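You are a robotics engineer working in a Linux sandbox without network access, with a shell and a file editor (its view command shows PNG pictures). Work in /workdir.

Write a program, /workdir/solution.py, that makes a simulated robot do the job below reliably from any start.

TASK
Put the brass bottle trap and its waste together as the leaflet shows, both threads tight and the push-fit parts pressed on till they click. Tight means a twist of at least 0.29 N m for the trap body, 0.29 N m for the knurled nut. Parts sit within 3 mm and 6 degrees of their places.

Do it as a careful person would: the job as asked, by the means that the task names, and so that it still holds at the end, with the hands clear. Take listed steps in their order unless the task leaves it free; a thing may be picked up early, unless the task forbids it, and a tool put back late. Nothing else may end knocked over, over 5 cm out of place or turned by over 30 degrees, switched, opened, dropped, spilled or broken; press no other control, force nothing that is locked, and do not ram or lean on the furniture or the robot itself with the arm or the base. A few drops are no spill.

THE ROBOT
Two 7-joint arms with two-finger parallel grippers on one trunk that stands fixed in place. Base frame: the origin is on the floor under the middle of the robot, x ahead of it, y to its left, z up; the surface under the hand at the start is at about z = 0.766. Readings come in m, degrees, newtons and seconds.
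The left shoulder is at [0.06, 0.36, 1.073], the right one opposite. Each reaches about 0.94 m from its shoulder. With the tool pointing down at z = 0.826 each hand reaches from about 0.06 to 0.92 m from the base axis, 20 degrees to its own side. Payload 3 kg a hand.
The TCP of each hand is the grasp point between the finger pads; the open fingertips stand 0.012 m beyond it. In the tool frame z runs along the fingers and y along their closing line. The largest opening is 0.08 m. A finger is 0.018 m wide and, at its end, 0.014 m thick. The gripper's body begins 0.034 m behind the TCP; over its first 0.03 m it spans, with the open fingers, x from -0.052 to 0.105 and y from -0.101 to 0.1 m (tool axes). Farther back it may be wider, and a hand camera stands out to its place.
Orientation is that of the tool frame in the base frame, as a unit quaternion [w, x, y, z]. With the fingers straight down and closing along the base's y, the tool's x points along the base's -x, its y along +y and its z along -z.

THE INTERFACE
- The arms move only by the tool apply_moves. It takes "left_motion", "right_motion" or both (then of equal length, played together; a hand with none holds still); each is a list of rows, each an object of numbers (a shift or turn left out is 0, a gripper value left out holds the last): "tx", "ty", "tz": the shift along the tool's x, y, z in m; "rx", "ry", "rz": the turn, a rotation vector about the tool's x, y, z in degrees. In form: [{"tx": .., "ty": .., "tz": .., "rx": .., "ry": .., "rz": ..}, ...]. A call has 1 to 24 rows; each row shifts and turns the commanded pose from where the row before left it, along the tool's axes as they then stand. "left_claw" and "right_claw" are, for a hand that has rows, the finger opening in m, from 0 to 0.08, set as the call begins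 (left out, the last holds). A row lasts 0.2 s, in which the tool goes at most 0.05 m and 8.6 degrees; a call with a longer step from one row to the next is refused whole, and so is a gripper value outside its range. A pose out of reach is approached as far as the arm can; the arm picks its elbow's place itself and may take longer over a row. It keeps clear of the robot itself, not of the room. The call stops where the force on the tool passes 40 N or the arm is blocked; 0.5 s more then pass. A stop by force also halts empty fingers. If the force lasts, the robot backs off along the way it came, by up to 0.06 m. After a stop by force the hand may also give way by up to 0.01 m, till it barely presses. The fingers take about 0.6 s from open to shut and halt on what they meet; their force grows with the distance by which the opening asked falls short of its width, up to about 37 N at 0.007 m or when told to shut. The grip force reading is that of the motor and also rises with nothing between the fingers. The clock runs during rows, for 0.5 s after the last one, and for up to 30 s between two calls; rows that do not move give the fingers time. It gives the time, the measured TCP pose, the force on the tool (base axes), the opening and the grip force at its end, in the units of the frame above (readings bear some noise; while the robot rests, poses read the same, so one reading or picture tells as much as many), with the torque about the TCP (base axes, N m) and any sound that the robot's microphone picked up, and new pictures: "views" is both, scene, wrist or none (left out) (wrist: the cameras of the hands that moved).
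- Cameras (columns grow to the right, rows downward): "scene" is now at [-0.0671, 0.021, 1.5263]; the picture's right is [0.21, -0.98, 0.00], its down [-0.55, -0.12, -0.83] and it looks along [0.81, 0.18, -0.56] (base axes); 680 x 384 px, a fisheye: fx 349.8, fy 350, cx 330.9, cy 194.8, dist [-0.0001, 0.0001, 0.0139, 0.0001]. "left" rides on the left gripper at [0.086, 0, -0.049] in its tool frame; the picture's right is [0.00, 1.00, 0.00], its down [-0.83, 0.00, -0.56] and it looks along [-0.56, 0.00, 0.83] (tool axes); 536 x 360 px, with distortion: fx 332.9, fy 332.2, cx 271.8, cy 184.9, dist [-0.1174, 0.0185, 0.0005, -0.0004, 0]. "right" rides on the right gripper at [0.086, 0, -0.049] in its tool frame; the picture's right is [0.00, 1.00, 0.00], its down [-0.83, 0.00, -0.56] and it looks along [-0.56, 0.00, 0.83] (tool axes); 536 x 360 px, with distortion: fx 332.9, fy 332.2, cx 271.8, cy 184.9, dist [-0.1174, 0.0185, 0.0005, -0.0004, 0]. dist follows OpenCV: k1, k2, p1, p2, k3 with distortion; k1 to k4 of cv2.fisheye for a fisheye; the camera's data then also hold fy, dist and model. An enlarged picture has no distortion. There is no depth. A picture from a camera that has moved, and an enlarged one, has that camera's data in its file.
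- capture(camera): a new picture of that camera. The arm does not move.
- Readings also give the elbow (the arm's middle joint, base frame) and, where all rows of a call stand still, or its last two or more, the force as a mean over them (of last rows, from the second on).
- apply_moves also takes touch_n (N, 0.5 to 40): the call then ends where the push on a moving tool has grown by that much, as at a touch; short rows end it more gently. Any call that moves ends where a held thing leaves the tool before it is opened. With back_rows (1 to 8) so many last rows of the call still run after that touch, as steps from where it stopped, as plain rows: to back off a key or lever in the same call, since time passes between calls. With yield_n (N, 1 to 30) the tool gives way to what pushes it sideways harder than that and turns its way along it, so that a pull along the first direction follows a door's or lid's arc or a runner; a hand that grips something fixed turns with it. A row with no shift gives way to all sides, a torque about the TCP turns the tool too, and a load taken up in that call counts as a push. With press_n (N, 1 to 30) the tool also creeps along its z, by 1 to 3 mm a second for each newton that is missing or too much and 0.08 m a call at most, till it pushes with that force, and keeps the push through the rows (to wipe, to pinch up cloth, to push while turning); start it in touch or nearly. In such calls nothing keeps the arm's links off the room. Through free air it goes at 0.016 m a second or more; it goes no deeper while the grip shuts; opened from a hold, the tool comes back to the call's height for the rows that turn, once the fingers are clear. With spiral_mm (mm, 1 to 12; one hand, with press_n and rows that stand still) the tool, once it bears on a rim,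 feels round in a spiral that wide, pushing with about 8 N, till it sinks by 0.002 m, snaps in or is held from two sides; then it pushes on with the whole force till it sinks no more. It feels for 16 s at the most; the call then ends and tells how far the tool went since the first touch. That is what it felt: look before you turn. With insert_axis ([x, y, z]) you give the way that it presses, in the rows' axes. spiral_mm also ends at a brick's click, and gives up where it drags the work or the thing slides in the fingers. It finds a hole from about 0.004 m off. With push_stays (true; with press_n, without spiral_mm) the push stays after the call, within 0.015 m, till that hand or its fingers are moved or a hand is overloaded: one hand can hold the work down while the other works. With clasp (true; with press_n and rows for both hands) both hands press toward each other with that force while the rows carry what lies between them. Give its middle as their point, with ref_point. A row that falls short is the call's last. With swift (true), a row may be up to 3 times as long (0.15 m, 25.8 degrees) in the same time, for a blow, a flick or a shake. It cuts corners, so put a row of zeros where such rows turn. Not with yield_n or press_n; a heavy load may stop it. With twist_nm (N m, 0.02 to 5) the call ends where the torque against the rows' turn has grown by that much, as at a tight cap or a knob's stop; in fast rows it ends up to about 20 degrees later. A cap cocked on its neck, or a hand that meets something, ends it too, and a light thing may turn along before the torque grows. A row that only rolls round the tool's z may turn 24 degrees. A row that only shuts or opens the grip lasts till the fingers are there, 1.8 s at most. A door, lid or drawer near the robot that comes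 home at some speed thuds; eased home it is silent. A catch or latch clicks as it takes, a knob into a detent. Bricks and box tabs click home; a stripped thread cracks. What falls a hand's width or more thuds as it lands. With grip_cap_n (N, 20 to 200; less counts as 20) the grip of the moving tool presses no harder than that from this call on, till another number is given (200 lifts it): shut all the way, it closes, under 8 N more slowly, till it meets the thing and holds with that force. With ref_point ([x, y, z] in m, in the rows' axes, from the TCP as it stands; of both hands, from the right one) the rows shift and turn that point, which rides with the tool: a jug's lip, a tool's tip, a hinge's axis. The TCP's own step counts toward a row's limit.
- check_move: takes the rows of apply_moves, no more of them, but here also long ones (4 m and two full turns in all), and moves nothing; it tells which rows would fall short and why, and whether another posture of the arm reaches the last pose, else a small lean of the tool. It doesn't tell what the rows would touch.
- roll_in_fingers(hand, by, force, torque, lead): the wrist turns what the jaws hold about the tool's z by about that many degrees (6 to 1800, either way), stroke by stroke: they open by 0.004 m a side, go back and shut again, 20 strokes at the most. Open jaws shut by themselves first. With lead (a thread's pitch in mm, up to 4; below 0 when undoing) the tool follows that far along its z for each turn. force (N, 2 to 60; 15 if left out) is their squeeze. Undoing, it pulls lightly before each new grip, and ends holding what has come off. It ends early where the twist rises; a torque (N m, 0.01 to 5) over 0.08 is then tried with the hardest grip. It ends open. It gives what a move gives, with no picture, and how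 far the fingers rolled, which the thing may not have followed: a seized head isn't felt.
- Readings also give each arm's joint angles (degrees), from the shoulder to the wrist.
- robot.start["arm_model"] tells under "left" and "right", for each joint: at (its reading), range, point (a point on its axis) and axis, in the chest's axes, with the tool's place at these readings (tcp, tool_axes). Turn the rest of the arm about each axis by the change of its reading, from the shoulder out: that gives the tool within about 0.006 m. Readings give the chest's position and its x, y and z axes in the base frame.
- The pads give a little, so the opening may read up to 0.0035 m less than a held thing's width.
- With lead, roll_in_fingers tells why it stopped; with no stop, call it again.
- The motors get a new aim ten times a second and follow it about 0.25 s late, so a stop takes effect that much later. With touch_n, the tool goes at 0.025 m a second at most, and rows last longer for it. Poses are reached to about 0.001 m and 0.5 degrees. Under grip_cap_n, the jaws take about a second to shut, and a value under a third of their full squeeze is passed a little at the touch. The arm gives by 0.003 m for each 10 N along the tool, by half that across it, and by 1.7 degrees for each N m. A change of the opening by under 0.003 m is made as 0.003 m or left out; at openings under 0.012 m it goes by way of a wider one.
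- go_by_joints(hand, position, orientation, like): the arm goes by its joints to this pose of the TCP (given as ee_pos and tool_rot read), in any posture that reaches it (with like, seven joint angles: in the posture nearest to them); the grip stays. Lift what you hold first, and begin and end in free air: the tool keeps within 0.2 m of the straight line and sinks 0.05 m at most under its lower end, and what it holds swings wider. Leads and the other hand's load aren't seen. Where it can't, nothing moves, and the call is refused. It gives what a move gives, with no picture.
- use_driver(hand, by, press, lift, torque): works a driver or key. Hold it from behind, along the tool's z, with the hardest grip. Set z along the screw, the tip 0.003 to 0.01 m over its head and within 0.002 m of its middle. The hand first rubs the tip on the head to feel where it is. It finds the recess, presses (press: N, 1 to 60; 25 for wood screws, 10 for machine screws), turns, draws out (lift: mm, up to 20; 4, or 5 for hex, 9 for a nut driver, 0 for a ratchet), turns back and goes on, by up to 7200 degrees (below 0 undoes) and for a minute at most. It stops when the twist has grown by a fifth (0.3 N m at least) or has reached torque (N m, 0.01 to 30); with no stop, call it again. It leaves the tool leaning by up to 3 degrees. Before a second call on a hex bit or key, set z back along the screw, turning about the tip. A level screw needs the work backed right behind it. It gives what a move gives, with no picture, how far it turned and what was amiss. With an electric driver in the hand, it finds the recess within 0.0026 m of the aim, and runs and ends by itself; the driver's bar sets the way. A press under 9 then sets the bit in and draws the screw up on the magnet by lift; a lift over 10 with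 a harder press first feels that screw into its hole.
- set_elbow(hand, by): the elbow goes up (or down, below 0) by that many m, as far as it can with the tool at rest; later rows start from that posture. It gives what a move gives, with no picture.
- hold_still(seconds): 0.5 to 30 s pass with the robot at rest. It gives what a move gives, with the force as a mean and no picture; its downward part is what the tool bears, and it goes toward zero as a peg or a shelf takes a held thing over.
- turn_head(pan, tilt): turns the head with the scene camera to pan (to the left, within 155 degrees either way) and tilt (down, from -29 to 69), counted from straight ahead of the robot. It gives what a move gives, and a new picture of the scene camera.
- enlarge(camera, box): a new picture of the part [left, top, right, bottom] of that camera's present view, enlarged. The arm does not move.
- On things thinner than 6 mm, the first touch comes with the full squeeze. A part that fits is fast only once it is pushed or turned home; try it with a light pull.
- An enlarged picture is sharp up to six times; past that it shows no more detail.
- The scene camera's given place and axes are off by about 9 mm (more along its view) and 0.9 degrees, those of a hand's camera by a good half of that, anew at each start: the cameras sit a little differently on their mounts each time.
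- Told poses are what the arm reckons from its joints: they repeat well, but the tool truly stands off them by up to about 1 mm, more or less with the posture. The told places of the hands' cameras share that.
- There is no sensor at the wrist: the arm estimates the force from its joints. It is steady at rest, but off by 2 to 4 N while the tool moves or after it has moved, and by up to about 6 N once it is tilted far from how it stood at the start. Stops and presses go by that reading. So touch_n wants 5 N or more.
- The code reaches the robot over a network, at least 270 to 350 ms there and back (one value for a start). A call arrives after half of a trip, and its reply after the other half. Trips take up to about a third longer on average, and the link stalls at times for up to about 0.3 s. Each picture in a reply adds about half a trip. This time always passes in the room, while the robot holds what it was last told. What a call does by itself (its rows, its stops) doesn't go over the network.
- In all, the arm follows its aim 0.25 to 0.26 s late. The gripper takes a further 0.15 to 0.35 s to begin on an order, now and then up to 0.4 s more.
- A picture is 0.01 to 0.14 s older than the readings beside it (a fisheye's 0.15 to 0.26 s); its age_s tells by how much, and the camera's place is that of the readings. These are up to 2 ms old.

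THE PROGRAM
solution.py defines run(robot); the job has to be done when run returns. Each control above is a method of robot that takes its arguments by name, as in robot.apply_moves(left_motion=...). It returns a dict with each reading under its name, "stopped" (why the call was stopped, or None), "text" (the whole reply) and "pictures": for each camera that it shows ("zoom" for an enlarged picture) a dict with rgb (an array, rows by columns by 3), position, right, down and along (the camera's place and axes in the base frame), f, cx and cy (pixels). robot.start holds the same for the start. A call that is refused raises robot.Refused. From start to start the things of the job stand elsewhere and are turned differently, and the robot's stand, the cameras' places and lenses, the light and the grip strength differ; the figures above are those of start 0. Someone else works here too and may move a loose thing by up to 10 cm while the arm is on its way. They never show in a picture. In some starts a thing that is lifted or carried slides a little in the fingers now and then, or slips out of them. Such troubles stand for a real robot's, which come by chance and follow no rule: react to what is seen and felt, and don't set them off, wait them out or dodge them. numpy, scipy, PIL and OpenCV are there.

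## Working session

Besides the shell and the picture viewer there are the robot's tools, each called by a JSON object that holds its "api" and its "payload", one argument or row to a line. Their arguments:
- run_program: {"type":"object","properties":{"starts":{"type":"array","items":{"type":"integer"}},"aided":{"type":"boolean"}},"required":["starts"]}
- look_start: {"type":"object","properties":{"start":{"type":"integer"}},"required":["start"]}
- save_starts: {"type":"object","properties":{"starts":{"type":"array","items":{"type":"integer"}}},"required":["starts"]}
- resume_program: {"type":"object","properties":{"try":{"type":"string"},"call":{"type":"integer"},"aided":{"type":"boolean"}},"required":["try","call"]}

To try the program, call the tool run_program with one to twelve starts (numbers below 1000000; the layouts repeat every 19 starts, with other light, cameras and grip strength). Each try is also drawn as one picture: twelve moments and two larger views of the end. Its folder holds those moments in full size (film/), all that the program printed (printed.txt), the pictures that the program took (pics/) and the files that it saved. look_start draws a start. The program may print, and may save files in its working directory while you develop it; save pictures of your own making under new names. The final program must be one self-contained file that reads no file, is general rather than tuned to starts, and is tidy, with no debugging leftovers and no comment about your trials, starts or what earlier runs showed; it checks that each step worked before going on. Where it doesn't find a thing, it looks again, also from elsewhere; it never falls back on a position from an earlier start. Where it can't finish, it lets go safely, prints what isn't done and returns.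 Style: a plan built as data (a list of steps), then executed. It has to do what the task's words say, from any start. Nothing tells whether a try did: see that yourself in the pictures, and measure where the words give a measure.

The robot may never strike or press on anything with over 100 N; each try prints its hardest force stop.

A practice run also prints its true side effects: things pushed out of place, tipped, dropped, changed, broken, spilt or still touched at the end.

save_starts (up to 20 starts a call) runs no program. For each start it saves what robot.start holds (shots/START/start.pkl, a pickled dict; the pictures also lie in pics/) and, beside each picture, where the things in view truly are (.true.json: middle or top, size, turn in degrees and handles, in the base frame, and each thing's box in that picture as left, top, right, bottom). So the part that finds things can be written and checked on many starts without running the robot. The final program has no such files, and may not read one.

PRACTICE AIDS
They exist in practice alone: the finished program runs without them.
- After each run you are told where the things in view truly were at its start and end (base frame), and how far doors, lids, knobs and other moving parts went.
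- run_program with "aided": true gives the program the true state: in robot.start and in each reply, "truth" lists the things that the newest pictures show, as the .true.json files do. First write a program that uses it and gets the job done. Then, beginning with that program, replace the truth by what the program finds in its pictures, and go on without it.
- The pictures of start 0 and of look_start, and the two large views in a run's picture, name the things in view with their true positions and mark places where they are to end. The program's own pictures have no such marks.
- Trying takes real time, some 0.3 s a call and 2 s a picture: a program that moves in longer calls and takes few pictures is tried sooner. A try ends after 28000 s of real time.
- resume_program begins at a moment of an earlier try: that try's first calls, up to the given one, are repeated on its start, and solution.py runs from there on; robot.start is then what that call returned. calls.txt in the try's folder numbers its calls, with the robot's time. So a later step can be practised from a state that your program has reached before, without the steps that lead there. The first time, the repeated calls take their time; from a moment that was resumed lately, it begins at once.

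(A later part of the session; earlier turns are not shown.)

{"api": "run_program", "payload": {
  "starts": [221,222,223,224,225,226,227,228]
}}

```text
start 221: the program ran to its end; ended at 1123 s after 502 calls; force stops 0; side effects: none; picture: runs/031_start221/film.png
truly, at the start (base frame, m): black seal middle [0.628, 0.26, 0.785], turned -90.0 degrees; inlet tube middle [0.858, 0.235, 0.83], turned -90.0 degrees; blue washer middle [0.705, 0.27, 0.786], turned -90.0 degrees; white seal middle [0.633, -0.09, 0.786], turned -90.0 degrees; hair catcher middle [0.718, 0.01, 0.793], turned -90.0 degrees; trap body middle [0.783, 0.274, 0.808], turned -90.0 degrees; knurled nut middle [0.72, -0.065, 0.784], turned -90.0 degrees; waste body middle [0.633, 0.0, 0.8], turned -90.0 degrees; waste flange middle [0.633, -0.18, 0.784], turned -90.0 degrees; waste dome middle [0.72, -0.155, 0.783], turned -90.0 degrees; trap bottle middle [0.683, 0.125, 0.816], turned -90.0 degrees; wad of toilet paper middle [0.63, 0.388, 0.783], turned 8.0 degrees; bottle trap leaflet middle [0.835, -0.035, 0.923], turned -90.0 degrees; wad of toilet paper middle [0.724, 0.378, 0.785], turned 121.0 degrees; lid middle [0.7, 0.46, 0.814], turned -90.0 degrees; face cream jar middle [0.7, 0.46, 0.791], turned -90.0 degrees
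truly, at the end (base frame, m): black seal middle [0.683, 0.124, 0.843], turned 169.0 degrees; inlet tube middle [0.683, 0.124, 0.923], turned -107.0 degrees; blue washer middle [0.682, 0.124, 0.915], turned 177.0 degrees; white seal middle [0.683, 0.124, 1.009], turned -170.0 degrees; hair catcher middle [0.683, 0.124, 1.018], turned -77.0 degrees; trap body middle [0.683, 0.108, 0.879], turned -89.0 degrees; knurled nut middle [0.683, 0.124, 0.912], turned -60.0 degrees; waste body middle [0.683, 0.124, 0.987], turned -80.0 degrees; waste flange middle [0.683, 0.124, 1.009], turned -102.0 degrees; waste dome middle [0.683, 0.124, 1.035], turned -60.0 degrees; wad of toilet paper middle [0.63, 0.388, 0.783], turned 8.0 degrees; toothbrush middle [0.62, 0.53, 0.774], turned 92.0 degrees
truly, parts that move: top centre drawer slides from 0 (shut) to 420 (open) mm: 0 at the start, 0 to 0 on the way, 0 at the end
Trying to put the black seal on the bottle: it slipped out of the fingers
Trying to put the black seal on the bottle: the fingers met something on their way down
Trying to put the black seal on the bottle: the fingers met something on their way down
Trying to put the black seal on the bottle: the fingers met something on their way down
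Trying to put the black seal on the bottle: the fingers shut to 0.4 mm
The trap is put together.

start 222: the program ran to its end; ended at 1009 s after 431 calls; force stops 0; side effects: none; picture: runs/031_start222/film.png
truly, at the start (base frame, m): black seal middle [0.528, 0.16, 0.785], turned -90.0 degrees; inlet tube middle [0.758, 0.135, 0.83], turned -90.0 degrees; blue washer middle [0.605, 0.17, 0.786], turned -90.0 degrees; white seal middle [0.533, -0.19, 0.786], turned -90.0 degrees; hair catcher middle [0.618, -0.09, 0.793], turned -90.0 degrees; trap body middle [0.683, 0.174, 0.808], turned -90.0 degrees; knurled nut middle [0.62, -0.165, 0.784], turned -90.0 degrees; waste body middle [0.533, -0.1, 0.8], turned -90.0 degrees; waste flange middle [0.533, -0.28, 0.784], turned -90.0 degrees; waste dome middle [0.62, -0.255, 0.783], turned -90.0 degrees; lid middle [0.6, 0.36, 0.814], turned -90.0 degrees; wad of toilet paper middle [0.624, 0.278, 0.785], turned 121.0 degrees; bottle trap leaflet middle [0.735, -0.135, 0.923], turned -90.0 degrees; face cream jar middle [0.6, 0.36, 0.791], turned -90.0 degrees; wad of toilet paper middle [0.53, 0.288, 0.783], turned 8.0 degrees; measuring jug middle [0.855, 0.245, 0.838], turned -94.0 degrees
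truly, at the end (base frame, m): inlet tube middle [0.585, 0.025, 0.923], turned -132.0 degrees; blue washer middle [0.585, 0.025, 0.915], turned 168.0 degrees; white seal middle [0.584, 0.025, 1.009], turned 32.0 degrees; trap body middle [0.584, 0.009, 0.879], turned -91.0 degrees; knurled nut middle [0.584, 0.025, 0.912], turned -50.0 degrees; waste body middle [0.585, 0.025, 0.987], turned -47.0 degrees; waste flange middle [0.585, 0.025, 1.009], turned -79.0 degrees; waste dome middle [0.585, 0.025, 1.035], turned -40.0 degrees; toothbrush middle [0.52, 0.43, 0.774], turned 92.0 degrees; wad of toilet paper middle [0.53, 0.288, 0.783], turned 8.0 degrees; lid middle [0.6, 0.36, 0.814], turned -90.0 degrees; face cream jar middle [0.6, 0.36, 0.791], turned -90.0 degrees; nail brush middle [0.62, 0.51, 0.783], turned -100.0 degrees; sponge middle [0.54, 0.63, 0.782]; wad of toilet paper middle [0.624, 0.278, 0.785], turned 121.0 degrees
truly, parts that move: spray bottle trigger turns from 0 (shut) to 20 (open) degrees: -0 at the start, -0 to -0 on the way, -0 at the end; top centre drawer slides from 0 (shut) to 420 (open) mm: 0 at the start, 0 to 0 on the way, 0 at the end
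Trying to put the trap body on the bottle: it slipped out of the fingers
Trying to put the knurled nut on the inlet tube: it slipped out of the fingers
Trying to put the white seal on the waste body: it slipped out of the fingers
Trying to put the white seal on the waste body: it first had to be moved to where the fingers can get round it
The trap is put together.

start 223: the program ran to its end; ended at 895 s after 381 calls; force stops 0; side effects: none; picture: runs/031_start223/film.png
truly, at the start (base frame, m): black seal middle [0.578, 0.21, 0.785], turned -90.0 degrees; inlet tube middle [0.808, 0.185, 0.83], turned -90.0 degrees; blue washer middle [0.655, 0.22, 0.786], turned -90.0 degrees; white seal middle [0.583, -0.14, 0.786], turned -90.0 degrees; hair catcher middle [0.668, -0.04, 0.793], turned -90.0 degrees; trap body middle [0.733, 0.224, 0.808], turned -90.0 degrees; knurled nut middle [0.67, -0.115, 0.784], turned -90.0 degrees; waste body middle [0.583, -0.05, 0.8], turned -90.0 degrees; waste flange middle [0.583, -0.23, 0.784], turned -90.0 degrees; waste dome middle [0.67, -0.205, 0.783], turned -90.0 degrees; bottle trap leaflet middle [0.785, -0.085, 0.923], turned -90.0 degrees; lid middle [0.65, 0.41, 0.814], turned -90.0 degrees; wad of toilet paper middle [0.674, 0.328, 0.785], turned 121.0 degrees; wad of toilet paper middle [0.58, 0.338, 0.783], turned 8.0 degrees; face cream jar middle [0.65, 0.41, 0.791], turned -90.0 degrees; trap bottle middle [0.633, 0.075, 0.816], turned -90.0 degrees
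truly, at the end (base frame, m): black seal middle [0.633, 0.075, 0.843], turned -99.0 degrees; inlet tube middle [0.632, 0.076, 0.923], turned -122.0 degrees; blue washer middle [0.632, 0.076, 0.915], turned 165.0 degrees; white seal middle [0.633, 0.076, 1.009], turned -129.0 degrees; hair catcher middle [0.632, 0.075, 1.018], turned -10.0 degrees; trap body middle [0.632, 0.06, 0.879], turned -92.0 degrees; knurled nut middle [0.633, 0.075, 0.912], turned -53.0 degrees; waste body middle [0.632, 0.076, 0.987], turned -70.0 degrees; waste flange middle [0.632, 0.076, 1.009], turned -70.0 degrees; waste dome middle [0.632, 0.075, 1.035], turned -40.0 degrees; toothbrush middle [0.57, 0.48, 0.774], turned 92.0 degrees; wad of toilet paper middle [0.58, 0.338, 0.783], turned 8.0 degrees; lid middle [0.65, 0.41, 0.814], turned -90.0 degrees; face cream jar middle [0.65, 0.41, 0.791], turned -90.0 degrees
The trap is put together.

start 224: the program ran to its end; ended at 908 s after 385 calls; force stops 0; side effects: none; picture: runs/031_start224/film.png
truly, at the start (base frame, m): black seal middle [0.628, 0.21, 0.785], turned -90.0 degrees; inlet tube middle [0.858, 0.185, 0.83], turned -90.0 degrees; blue washer middle [0.705, 0.22, 0.786], turned -90.0 degrees; white seal middle [0.633, -0.14, 0.786], turned -90.0 degrees; hair catcher middle [0.718, -0.04, 0.793], turned -90.0 degrees; trap body middle [0.783, 0.224, 0.808], turned -90.0 degrees; knurled nut middle [0.72, -0.115, 0.784], turned -90.0 degrees; waste body middle [0.633, -0.05, 0.8], turned -90.0 degrees; waste flange middle [0.633, -0.23, 0.784], turned -90.0 degrees; waste dome middle [0.72, -0.205, 0.783], turned -90.0 degrees; wad of toilet paper middle [0.63, 0.338, 0.783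], turned 8.0 degrees; trap bottle middle [0.683, 0.075, 0.816], turned -90.0 degrees; wad of toilet paper middle [0.724, 0.328, 0.785], turned 121.0 degrees; lid middle [0.7, 0.41, 0.814], turned -90.0 degrees; face cream jar middle [0.7, 0.41, 0.791], turned -90.0 degrees; bottle trap leaflet middle [0.835, -0.085, 0.923], turned -90.0 degrees
truly, at the end (base frame, m): black seal middle [0.684, 0.073, 0.843], turned -107.0 degrees; inlet tube middle [0.684, 0.074, 0.923], turned -84.0 degrees; blue washer middle [0.684, 0.074, 0.915], turned -150.0 degrees; white seal middle [0.684, 0.074, 1.009], turned -149.0 degrees; hair catcher middle [0.685, 0.074, 1.018], turned -10.0 degrees; trap body middle [0.685, 0.058, 0.879], turned -90.0 degrees; knurled nut middle [0.684, 0.074, 0.912], turned -58.0 degrees; waste body middle [0.684, 0.074, 0.987], turned -84.0 degrees; waste flange middle [0.684, 0.074, 1.009], turned -70.0 degrees; waste dome middle [0.685, 0.074, 1.035], turned -40.0 degrees; toothbrush middle [0.62, 0.48, 0.774], turned 92.0 degrees; wad of toilet paper middle [0.63, 0.338, 0.783], turned 8.0 degrees
The trap is put together.

start 225: the program ran to its end; ended at 864 s after 360 calls; force stops 0; side effects: none; picture: runs/031_start225/film.png
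truly, at the start (base frame, m): black seal middle [0.528, 0.16, 0.785], turned -90.0 degrees; inlet tube middle [0.758, 0.135, 0.83], turned -90.0 degrees; blue washer middle [0.605, 0.17, 0.786], turned -90.0 degrees; white seal middle [0.533, -0.19, 0.786], turned -90.0 degrees; hair catcher middle [0.618, -0.09, 0.793], turned -90.0 degrees; trap body middle [0.683, 0.174, 0.808], turned -90.0 degrees; knurled nut middle [0.62, -0.165, 0.784], turned -90.0 degrees; waste body middle [0.533, -0.1, 0.8], turned -90.0 degrees; waste flange middle [0.533, -0.28, 0.784], turned -90.0 degrees; waste dome middle [0.62, -0.255, 0.783], turned -90.0 degrees; bottle trap leaflet middle [0.735, -0.135, 0.923], turned -90.0 degrees; bottle trap board middle [0.638, -0.055, 0.779], turned -90.0 degrees; wad of toilet paper middle [0.53, 0.288, 0.783], turned 8.0 degrees; lid middle [0.6, 0.36, 0.814], turned -90.0 degrees; wad of toilet paper middle [0.624, 0.278, 0.785], turned 121.0 degrees; trap bottle middle [0.583, 0.025, 0.816], turned -90.0 degrees
truly, at the end (base frame, m): black seal middle [0.585, 0.025, 0.843], turned -88.0 degrees; inlet tube middle [0.585, 0.026, 0.923], turned -111.0 degrees; blue washer middle [0.585, 0.026, 0.915], turned 167.0 degrees; white seal middle [0.584, 0.026, 1.009], turned -108.0 degrees; hair catcher middle [0.584, 0.026, 1.018], turned -20.0 degrees; trap body middle [0.584, 0.01, 0.879], turned -91.0 degrees; knurled nut middle [0.584, 0.026, 0.912], turned -56.0 degrees; waste body middle [0.585, 0.026, 0.987], turned -44.0 degrees; waste flange middle [0.585, 0.026, 1.009], turned -82.0 degrees; waste dome middle [0.584, 0.026, 1.035], turned -39.0 degrees; toothbrush middle [0.52, 0.43, 0.774], turned 92.0 degrees; wad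 of toilet paper middle [0.53, 0.288, 0.783], turned 8.0 degrees; lid middle [0.6, 0.36, 0.814], turned -90.0 degrees; face cream jar middle [0.6, 0.36, 0.791], turned -90.0 degrees; nail brush middle [0.62, 0.51, 0.783], turned -100.0 degrees; sponge middle [0.54, 0.63, 0.782]
truly, parts that move: spray bottle trigger turns from 0 (shut) to 20 (open) degrees: -0 at the start, -0 to -0 on the way, -0 at the end
The trap is put together.

start 226: the program ran to its end; ended at 826 s after 369 calls; force stops 0; side effects: none; picture: runs/031_start226/film.png
truly, at the start (base frame, m): black seal middle [0.578, 0.21, 0.785], turned -90.0 degrees; inlet tube middle [0.808, 0.185, 0.83], turned -90.0 degrees; blue washer middle [0.655, 0.22, 0.786], turned -90.0 degrees; white seal middle [0.583, -0.14, 0.786], turned -90.0 degrees; hair catcher middle [0.668, -0.04, 0.793], turned -90.0 degrees; trap body middle [0.733, 0.224, 0.808], turned -90.0 degrees; knurled nut middle [0.67, -0.115, 0.784], turned -90.0 degrees; waste body middle [0.583, -0.05, 0.8], turned -90.0 degrees; waste flange middle [0.583, -0.23, 0.784], turned -90.0 degrees; waste dome middle [0.67, -0.205, 0.783], turned -90.0 degrees; wad of toilet paper middle [0.58, 0.338, 0.783], turned 8.0 degrees; trap bottle middle [0.633, 0.075, 0.816], turned -90.0 degrees; wad of toilet paper middle [0.674, 0.328, 0.785], turned 121.0 degrees; lid middle [0.65, 0.41, 0.814], turned -90.0 degrees; face cream jar middle [0.65, 0.41, 0.791], turned -90.0 degrees; bottle trap leaflet middle [0.785, -0.085, 0.923], turned -90.0 degrees
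truly, at the end (base frame, m): black seal middle [0.633, 0.074, 0.843], turned -100.0 degrees; inlet tube middle [0.633, 0.074, 0.923], turned -121.0 degrees; blue washer middle [0.632, 0.075, 0.915], turned -154.0 degrees; white seal middle [0.632, 0.075, 1.009], turned -108.0 degrees; hair catcher middle [0.632, 0.074, 1.018], turned -9.0 degrees; trap body middle [0.633, 0.059, 0.879], turned -90.0 degrees; knurled nut middle [0.633, 0.074, 0.912], turned -61.0 degrees; waste body middle [0.633, 0.074, 0.987], turned -69.0 degrees; waste flange middle [0.633, 0.074, 1.009], turned -70.0 degrees; waste dome middle [0.632, 0.074, 1.035], turned -40.0 degrees; toothbrush middle [0.57, 0.48, 0.774], turned 92.0 degrees; wad of toilet paper middle [0.58, 0.338, 0.783], turned 8.0 degrees; lid middle [0.65, 0.41, 0.814], turned -90.0 degrees; face cream jar middle [0.65, 0.41, 0.791], turned -90.0 degrees
The trap is put together.

start 227: the program ran to its end; ended at 967 s after 401 calls; force stops 0; side effects: none; picture: runs/031_start227/film.png
truly, at the start (base frame, m): black seal middle [0.628, 0.21, 0.785], turned -90.0 degrees; inlet tube middle [0.858, 0.185, 0.83], turned -90.0 degrees; blue washer middle [0.705, 0.22, 0.786], turned -90.0 degrees; white seal middle [0.633, -0.14, 0.786], turned -90.0 degrees; hair catcher middle [0.718, -0.04, 0.793], turned -90.0 degrees; trap body middle [0.783, 0.224, 0.808], turned -90.0 degrees; knurled nut middle [0.72, -0.115, 0.784], turned -90.0 degrees; waste body middle [0.633, -0.05, 0.8], turned -90.0 degrees; waste flange middle [0.633, -0.23, 0.784], turned -90.0 degrees; waste dome middle [0.72, -0.205, 0.783], turned -90.0 degrees; bottle trap leaflet middle [0.835, -0.085, 0.923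], turned -90.0 degrees; wad of toilet paper middle [0.63, 0.338, 0.783], turned 8.0 degrees; lid middle [0.7, 0.41, 0.814], turned -90.0 degrees; wad of toilet paper middle [0.724, 0.328, 0.785], turned 121.0 degrees; bottle trap board middle [0.738, -0.005, 0.779], turned -90.0 degrees; face cream jar middle [0.7, 0.41, 0.791], turned -90.0 degrees
truly, at the end (base frame, m): black seal middle [0.685, 0.074, 0.843], turned -104.0 degrees; inlet tube middle [0.686, 0.074, 0.923], turned -63.0 degrees; blue washer middle [0.686, 0.074, 0.915], turned -157.0 degrees; white seal middle [0.686, 0.075, 1.009], turned -129.0 degrees; hair catcher middle [0.686, 0.073, 1.018], turned -8.0 degrees; trap body middle [0.685, 0.058, 0.879], turned -92.0 degrees; knurled nut middle [0.685, 0.074, 0.912], turned -64.0 degrees; waste body middle [0.686, 0.074, 0.987], turned -83.0 degrees; waste flange middle [0.686, 0.074, 1.009], turned -70.0 degrees; waste dome middle [0.686, 0.073, 1.035], turned -60.0 degrees; toothbrush middle [0.62, 0.48, 0.774], turned 92.0 degrees; wad of toilet paper middle [0.63, 0.338, 0.783], turned 8.0 degrees
The trap is put together.

start 228: the program ran to its end; ended at 335 s after 140 calls; force stops 0; side effects: none; picture: runs/031_start228/film.png
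truly, at the start (base frame, m): black seal middle [0.528, 0.26, 0.785], turned -90.0 degrees; inlet tube middle [0.758, 0.235, 0.83], turned -90.0 degrees; blue washer middle [0.605, 0.27, 0.786], turned -90.0 degrees; white seal middle [0.533, -0.09, 0.786], turned -90.0 degrees; hair catcher middle [0.618, 0.01, 0.793], turned -90.0 degrees; trap body middle [0.683, 0.274, 0.808], turned -90.0 degrees; knurled nut middle [0.62, -0.065, 0.784], turned -90.0 degrees; waste body middle [0.533, 0.0, 0.8], turned -90.0 degrees; waste flange middle [0.533, -0.18, 0.784], turned -90.0 degrees; waste dome middle [0.62, -0.155, 0.783], turned -90.0 degrees; bottle trap leaflet middle [0.735, -0.035, 0.923], turned -90.0 degrees; lid middle [0.6, 0.46, 0.814], turned -90.0 degrees; wad of toilet paper middle [0.624, 0.378, 0.785], turned 121.0 degrees; wad of toilet paper middle [0.53, 0.388, 0.783], turned 8.0 degrees; face cream jar middle [0.6, 0.46, 0.791], turned -90.0 degrees; toothbrush middle [0.52, 0.53, 0.774], turned 92.0 degrees
truly, at the end (base frame, m): black seal middle [0.557, 0.214, 0.781], turned -75.0 degrees; inlet tube middle [0.758, 0.235, 0.83], turned -90.0 degrees; blue washer middle [0.605, 0.27, 0.786], turned -90.0 degrees; white seal middle [0.533, -0.09, 0.786], turned -90.0 degrees; hair catcher middle [0.618, 0.01, 0.793], turned -90.0 degrees; trap body middle [0.683, 0.274, 0.808], turned -90.0 degrees; knurled nut middle [0.62, -0.065, 0.784], turned -90.0 degrees; waste body middle [0.533, 0.0, 0.8], turned -90.0 degrees; waste flange middle [0.533, -0.18, 0.784], turned -90.0 degrees; waste dome middle [0.62, -0.155, 0.783], turned -90.0 degrees; wad of toilet paper middle [0.53, 0.388, 0.783], turned 8.0 degrees; toothbrush middle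 [0.52, 0.53, 0.774], turned 92.0 degrees; lid middle [0.6, 0.46, 0.814], turned -90.0 degrees; face cream jar middle [0.6, 0.46, 0.791], turned -90.0 degrees; wad of toilet paper middle [0.624, 0.378, 0.785], turned 121.0 degrees
Trying to put the black seal on the bottle: it slipped out of the fingers
Trying to put the black seal on the bottle: the fingers shut to 0.0 mm
Trying to put the black seal on the bottle: the fingers met something on their way down
Trying to put the black seal on the bottle: the fingers shut to 0.0 mm
Trying to put the black seal on the bottle: the fingers met something on their way down
Trying to put the black seal on the bottle: the fingers shut to 0.0 mm
Trying to put the black seal on the bottle: the fingers shut to 0.0 mm
Not done: put the black seal on the bottle; put the trap body on the bottle; screw the trap body tight; put the inlet tube on the trap body; put the blue washer on the inlet tube; put the knurled nut on the inlet tube; screw the knurled nut tight; put the waste body on the inlet tube till it clicks; put the white seal on the waste body; put the flange on the waste body till it clicks; put the hair catcher on the flange; put the dome on the hair catcher till it clicks
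```

```bash
cd /workdir; for s in 221 222 223 224 225 226 227 228; do echo; echo "#### $s"; dev/sm.sh 031_start$s 30 | sed 's/PRESS \(-\?[0-9]*\.[0-9]\)[0-9e-]*/PRESS \1/g' | cut -c1-380; done
```

```text
#### 221

[36 t79 c87] black seal: E.77 E.76 <<48 it slipped out of the fingers>> E.78 E.76 E.75 <<63 the fingers met something on their way down>> E.76 E.73 <<72 the fingers met something on their way down>> E.77 E.74 <<81 the fingers met something on their way down>> E.79 E.78 <<92 the fingers shut to 0.4 mm>> E.80 E.81 L.62(0.4) LU.68(2.2,2d) L.59(0.5) I.65(l12.6,h75.4) L.63(0.6) PRES
[126 t274 c123] trap body: E.52 E.54 E.58 E.58 L.59(1.1) LU.59(1.8,1d) L.56(1.1) I.63(l0.0,h77.0) 
[150 t328 c141] trap body: L.61(1.5) T0.17@1085 T0.43@1093 T0.32@1097 T0.36@1102 T0.06@1107 T0.37@1117 L.62(0.8) I.66(l0.0,h71.0) 
[204 t440 c147] inlet tube: E.77 E.77 L.61(1.8) LU.60(4.2,4d) SPIRAL L.52(0.5) I.71(l6.4,h115.8) L.49(3.7) PRESS 26.4 L.51(0.9) I.70(l3.5,h109.1) L.54(3.1) PRESS 0.1 L.58(0.3) I.67(l0.0,h93.0) 
[245 t523 c163] blue washer: E.81 E.77 L.64(2.1) LU.70(3.4,1d) L.63(0.5) I.78(l0.0,h137.4) 
[263 t563 c178] knurled nut: E.71 E.72 L.64(2.1) LU.64(1.1,1d) L.56(0.2) I.60(l0.0,h134.0) 
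[284 t612 c191] knurled nut: L.59(1.5) T0.37@1085 T0.46@1089 L.59(0.7) I.76(l0.0,h128.0) 
[360 t793 c213] waste body: E.58 E.57 L.56(2.0) LU.59(2.3,1d) (snap) L.49(0.2) I.51(l0.0,h187.0) 
[382 t851 c229] white seal: E.85 E.80 L.55(0.6) LU.56(1.8,0d) L.60(0.7) I.70(l0.0,h232.3) 
[403 t894 c243] flange on: E.65 E.68 L.58(2.2) LU.54(2.2,2d) L.58(0.6) I.70(l0.0,h225.5) L.57(0.1) (snap) PRESS 0.4 L.59(0.3) I.75(l0.0,h225.0) 
[433 t964 c264] hair catcher: E.71 E.72 L.66(1.2) L.69(0.4) LU.66(1.6,11d) L.63(0.4) I.66(l11.3,h236.2) L.56(0.8) PRESS 0.3 L.62(0.3) I.69(l8.1,h231.1) L.63(0.5) PRESS 0.0 L.63(0.4) I.65(l0.0,h225.0) 
[479 t1062 c290] dome on: E.71 E.69 L.61(2.9) LU.60(0.4,1d) (snap) L.60(0.6) I.73(l0.0,h251.0) 
[500 t1114 c304] hands clear: <<502 The trap is put together.>> 502  1123 END cpu 304 real 2887 rss 484

#### 222

[36 t72 c72] black seal: E.78 E.77 L.58(0.3) LU.71(2.6,2d) L.58(0.3) I.66(l8.2,h68.9) L.62(0.5) PRESS 0.2 L.62(0.1) I.71(l0.0,h68.6) 
[65 t156 c88] trap body: E.67 E.64 <<77 it slipped out of the fingers>> E.58 E.56 L.56(1.9) LU.56(0.9,2d) L.54(2.0) I.60(l0.0,h77.0) 
[99 t232 c112] trap body: L.61(1.8) T0.05@1085 T0.51@1095 T0.50@1099 L.59(0.8) I.66(l0.0,h71.0) 
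[141 t325 c117] inlet tube: E.76 E.75 L.57(1.0) LU.60(3.8,3d) SPIRAL L.55(0.7) I.75(l0.0,h93.0) 
[166 t388 c125] blue washer: E.82 E.80 L.66(1.8) LU.65(1.9,1d) L.66(0.1) I.76(l0.0,h138.0) 
[186 t431 c141] knurled nut: E.69 E.70 <<198 it slipped out of the fingers>> E.70 E.69 L.75(1.6) LU.65(0.5,1d) L.66(0.3) I.69(l0.0,h134.2) 
[218 t501 c162] knurled nut: L.64(1.0) T0.46@1085 T0.47@1089 L.61(0.6) I.73(l0.0,h128.4) 
[283 t663 c176] waste body: E.63 E.58 L.68(0.9) LU.70(0.2,1d) (snap) L.63(0.4) I.65(l0.0,h187.0) 
[305 t715 c189] white seal: E.83 E.76 (thud) <<318 it slipped out of the fingers>> E.41!None E.84 E.83 <<345 it first had to be moved to where the fingers can get round it>> E.73 E.67 L.62(0.2) LU.65(0.8,1d) L.66(0.5) I.70(l0.0,h231.0) 
[364 t859 c273] flange on: E.67 E.66 L.64(0.3) LU.62(0.4,0d) L.60(0.1) I.69(l0.0,h226.6) L.59(0.6) (snap) PRESS 0.3 L.62(0.5) I.70(l0.0,h225.8) 
[390 t917 c291] hair catcher: E.61 E.59 L.66(0.3) LU.63(0.8,3d) L.64(0.4) I.64(l0.0,h225.0) 
[410 t962 c302] dome on: E.79 E.75 L.66(0.3) LU.79(0.4,1d) (snap) L.65(0.3) I.78(l0.0,h251.0) 
[429 t1001 c310] hands clear: <<431 The trap is put together.>> 431  1009 END cpu 311 real 2684 rss 453

#### 223

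[36 t84 c124] black seal: E.74 E.73 L.61(0.8) LU.68(1.3,2d) L.57(0.2) I.66(l0.0,h68.4) 
[57 t149 c133] trap body: E.57 E.54 L.56(1.2) LU.58(0.2,1d) L.57(0.1) I.61(l0.0,h77.0) 
[76 t190 c144] trap body: L.56(1.2) T0.49@1085 T0.39@1089 L.51(1.6) I.64(l1.1,h70.7) 
[114 t275 c149] inlet tube: E.77 E.75 L.59(0.6) LU.54(4.7,3d) SPIRAL L.55(1.0) I.65(l0.0,h93.0) 
[139 t337 c157] blue washer: E.80 E.78 L.63(1.8) LU.68(1.1,0d) L.63(0.2) I.75(l0.0,h137.4) 
[159 t382 c174] knurled nut: E.66 E.71 L.67(0.8) LU.62(0.6,1d) L.57(0.1) I.62(l0.0,h134.4) 
[180 t431 c188] knurled nut: L.62(1.4) T0.25@1085 T0.53@1091 T0.65@1096 L.56(0.5) I.78(l0.0,h128.0) 
[260 t623 c206] waste body: E.56 E.54 L.58(1.0) LU.58(1.1,1d) (snap) L.52(1.6) I.54(l0.0,h187.0) 
[282 t680 c225] white seal: E.84 E.81 L.52(0.9) LU.49(1.3,1d) L.59(0.4) I.76(l0.0,h231.7) 
[304 t723 c238] flange on: E.60 E.64 L.60(0.4) LU.58(0.7,1d) L.55(1.0) I.66(l0.0,h226.8) L.54(0.1) (snap) PRESS -0.1 L.56(0.4) I.65(l0.0,h225.7) 
[331 t784 c257] hair catcher: E.59 E.55 L.57(0.9) LU.64(0.5,1d) L.58(0.4) I.60(l11.7,h231.0) L.61(0.2) PRESS -0.6 L.61(0.4) I.67(l0.0,h225.0) 
[360 t848 c273] dome on: E.75 E.68 L.57(1.0) LU.75(1.0,2d) (snap) L.56(0.8) I.72(l0.0,h251.0) 
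[379 t886 c282] hands clear: <<381 The trap is put together.>> 381   895 END cpu 283 real 2537 rss 450

#### 224

[36 t80 c80] black seal: E.78 E.76 L.60(0.1) LU.71(1.0,2d) L.59(0.4) I.62(l0.0,h66.6) 
[58 t149 c90] trap body: E.62 E.61 E.59 L.59(1.2) LU.59(1.2,1d) L.57(0.2) I.63(l0.0,h77.0) 
[79 t198 c107] trap body: L.59(1.3) T0.41@1085 T0.18@1089 T0.12@1097 T0.48@1106 L.60(0.9) I.66(l0.0,h71.0) 
[125 t299 c112] inlet tube: E.77 E.75 L.61(1.7) LU.58(3.5,3d) SPIRAL L.59(0.3) I.73(l0.0,h93.0) 
[149 t356 c121] blue washer: E.80 E.79 L.67(1.3) LU.67(2.0,1d) L.68(0.1) I.77(l0.0,h138.6) 
[168 t398 c138] knurled nut: E.69 E.73 L.67(2.7) LU.66(0.1,1d) L.60(0.2) I.66(l0.0,h134.1) 
[189 t451 c153] knurled nut: L.64(1.8) T0.54@1085 T0.35@1089 L.63(0.4) I.74(l0.0,h128.0) 
[265 t631 c172] waste body: E.59 E.59 L.58(1.6) LU.59(0.7,1d) L.51(1.5) I.53(l0.0,h187.0) L.52(0.6) (snap) PRESS 0.8 L.51(0.4) I.61(l0.0,h187.0) 
[295 t706 c191] white seal: E.85 E.82 L.55(1.1) LU.48(0.7,1d) L.60(0.4) I.75(l0.0,h231.6) 
[316 t748 c204] flange on: E.67 E.67 L.62(0.2) LU.66(0.5,1d) L.56(1.3) I.68(l0.0,h226.5) L.55(1.3) (snap) PRESS 0.3 L.55(1.1) I.71(l0.0,h225.0) 
[344 t813 c223] hair catcher: E.64 E.57 L.59(1.0) LU.64(0.2,1d) L.61(0.2) I.63(l0.0,h225.0) 
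[363 t856 c235] dome on: E.78 E.71 L.61(0.7) LU.74(0.6,2d) (snap) L.58(0.5) I.74(l0.0,h251.0) 
[383 t898 c244] hands clear: <<385 The trap is put together.>> 385   908 END cpu 244 real 2434 rss 447

#### 225

[36 t72 c77] black seal: E.79 E.76 L.62(0.8) LU.74(1.5,1d) L.62(0.4) I.71(l0.0,h67.5) 
[57 t138 c87] trap body: E.67 E.64 L.64(0.7) LU.65(1.6,1d) L.61(0.3) I.64(l0.0,h77.0) 
[77 t187 c100] trap body: L.61(0.9) T0.13@1085 T0.59@1093 T0.69@1098 L.63(0.3) I.67(l0.0,h71.0) 
[119 t284 c105] inlet tube: E.78 E.76 L.59(1.0) LU.56(6.5,2d) SPIRAL L.58(0.5) I.75(l0.0,h93.0) 
[144 t349 c114] blue washer: E.82 E.80 L.68(1.2) LU.69(2.7,0d) L.69(0.3) I.77(l0.0,h137.5) 
[163 t392 c128] knurled nut: E.68 E.68 L.72(0.7) LU.65(0.7,1d) L.62(0.1) I.68(l0.0,h134.7) 
[184 t441 c144] knurled nut: L.66(0.4) T0.59@1085 T0.80@1089 L.65(0.5) I.78(l0.0,h128.0) 
[249 t608 c159] waste body: E.60 E.58 L.65(0.3) LU.67(1.1,0d) (snap) L.60(0.3) I.64(l0.0,h187.0) 
[272 t666 c172] white seal: E.83 E.79 L.59(0.6) LU.61(0.6,1d) L.64(0.5) I.74(l0.0,h231.5) 
[292 t706 c185] flange on: E.66 E.68 L.62(0.4) LU.65(0.3,0d) L.53(0.2) I.67(l0.0,h227.4) L.55(0.4) (snap) PRESS 0.8 L.60(0.2) I.70(l0.0,h225.1) 
[318 t767 c204] hair catcher: E.62 E.60 L.59(0.2) LU.65(0.3,3d) L.61(0.0) I.63(l0.0,h225.0) 
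[338 t814 c216] dome on: E.77 E.73 L.65(0.1) LU.77(1.5,0d) (snap) L.60(0.3) I.80(l0.0,h251.0) 
[358 t855 c225] hands clear: <<360 The trap is put together.>> 360   864 END cpu 226 real 2393 rss 449

#### 226

[36 t72 c74] black seal: E.78 E.75 L.63(0.4) LU.69(1.4,3d) L.62(0.4) I.72(l0.0,h67.9) 
[57 t135 c84] trap body: E.58 E.59 E.61 E.58 L.61(0.6) LU.60(1.0,1d) L.58(0.3) I.64(l0.0,h77.0) 
[80 t189 c105] trap body: L.62(0.3) T0.45@1085 T0.46@1089 L.60(0.6) I.64(l0.6,h70.7) 
[118 t272 c110] inlet tube: E.78 E.76 L.64(1.7) LU.66(2.1,2d) L.58(0.2) I.70(l0.0,h93.0) 
[141 t321 c118] blue washer: E.80 E.79 L.65(0.9) LU.66(1.5,1d) L.65(0.4) I.77(l0.0,h137.8) 
[160 t363 c134] knurled nut: E.72 E.73 L.66(1.3) LU.66(0.3,1d) L.57(0.5) I.63(l0.0,h134.8) 
[181 t409 c147] knurled nut: L.65(0.7) T0.32@1085 T0.46@1090 T0.38@1094 L.63(0.1) I.78(l0.0,h128.0) 
[260 t585 c165] waste body: E.60 E.59 L.61(0.5) LU.62(1.4,1d) (snap) L.54(1.3) I.56(l0.0,h187.0) 
[282 t638 c180] white seal: E.85 E.83 L.54(0.5) LU.47(0.8,2d) L.60(1.4) I.78(l0.0,h231.7) 
[302 t675 c192] flange on: E.66 E.69 L.61(0.7) LU.66(0.3,1d) L.55(1.4) I.67(l0.0,h226.7) L.55(1.1) (snap) PRESS 0.9 L.55(1.8) I.68(l0.0,h225.5) 
[329 t735 c210] hair catcher: E.63 E.60 L.59(1.9) LU.67(1.4,1d) L.59(0.0) I.62(l0.0,h225.0) 
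[348 t777 c222] dome on: E.79 E.73 L.60(0.4) LU.76(0.1,1d) (snap) L.59(0.9) I.76(l0.0,h251.0) 
[367 t817 c231] hands clear: <<369 The trap is put together.>> 369   825 END cpu 232 real 2210 rss 446

#### 227

[36 t80 c76] black seal: E.79 E.77 L.62(0.3) LU.72(1.1,2d) L.57(0.1) I.71(l11.7,h74.5) L.64(0.1) PRESS 11.9 L.62(0.1) I.72(l0.0,h67.3) 
[65 t168 c94] trap body: E.63 E.61 L.64(0.3) LU.59(0.8,0d) L.58(0.4) I.64(l0.0,h77.0) 
[86 t213 c105] trap body: L.61(1.1) T0.52@1085 T0.48@1089 L.59(0.9) I.67(l0.0,h71.0) 
[124 t307 c111] inlet tube: E.81 E.76 L.63(1.2) LU.67(4.8,3d) SPIRAL L.65(0.4) LU.75(0.9,2d) L.61(0.3) I.78(l0.0,h93.0) 
[156 t388 c122] blue washer: E.81 E.79 L.69(1.1) LU.70(1.8,1d) L.69(0.4) I.77(l0.0,h137.7) 
[175 t431 c140] knurled nut: E.70 E.71 L.72(2.7) LU.65(0.6,1d) L.63(0.2) I.68(l0.0,h134.0) 
[196 t484 c156] knurled nut: L.63(1.7) T0.34@1085 T0.33@1090 T0.48@1095 L.58(0.4) I.72(l0.0,h128.0) 
[276 t679 c173] waste body: E.59 E.60 L.64(0.6) LU.63(1.1,1d) L.53(0.4) I.55(l0.0,h187.0) L.54(0.9) (snap) PRESS 0.5 L.53(0.1) I.62(l0.0,h187.0) 
[307 t757 c194] white seal: E.85 E.81 L.58(0.6) LU.51(0.7,1d) L.61(0.2) I.73(l0.0,h231.0) 
[329 t800 c207] flange on: E.63 E.69 L.62(0.5) LU.61(0.4,1d) L.59(0.5) I.68(l0.0,h226.1) L.60(0.2) (snap) PRESS 0.8 L.61(0.3) I.73(l0.0,h225.0) 
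[357 t863 c226] hair catcher: E.66 E.59 L.61(0.5) LU.65(0.7,2d) L.65(0.2) I.63(l0.0,h225.0) 
[376 t907 c237] dome on: E.75 E.72 L.61(0.3) LU.58(1.7,0d) (snap) L.56(0.2) I.68(l0.0,h251.0) 
[399 t958 c249] hands clear: <<401 The trap is put together.>> 401   967 END cpu 249 real 2541 rss 452

#### 228

[35 t71 c77] black seal: E.78 E.77 (thud) <<49 it slipped out of the fingers>> L.61(0.3) I.62!None L.58(0.6) I.64!None E.60!None E.76 E.72 <<85 the fingers shut to 0.0 mm>> E.76 E.77 <<95 the fingers met something on their way down>> E.76 E.72 <<106 the fingers shut to 0.0 mm>> E.79 E.76 <<116 the fingers met something on their way down>> E.75 E.73 <<127 the fingers shut to 0.0
[138 t330 c167] hands clear: <<140 put the black seal on the bottle; put the trap body on the bottle; scr>> 140   335 END cpu 167 real 906 rss 434
```

```bash
cd /workdir; ls; wc -l src/*.py; cat src/build.sh; ls runs | tail -20
```

```text
__pycache__
dev
pics
runs
shots
solution.py
src
start0
survey.py
   73 src/a_head.py
  197 src/b_parts.py
  282 src/c_vision.py
  262 src/d_room.py
  145 src/e_hand.py
  282 src/f_job.py
  412 src/g_fit.py
  103 src/h_screw.py
   95 src/i_plan.py
 1851 total
#!/bin/bash
# build.sh [dev files...] -> /workdir/solution.py
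cd /workdir; cat src/[a-i]_*.py > solution.py
for f in "$@"; do echo >> solution.py; cat dev/$f >> solution.py; done
python3 -m py_compile solution.py && wc -l solution.py
027_start8
027_start9
028_start212
029_start213
029_start214
029_start215
029_start216
029_start217
029_start218
029_start219
029_start220
030_start217
031_start221
031_start222
031_start223
031_start224
031_start225
031_start226
031_start227
031_start228
```

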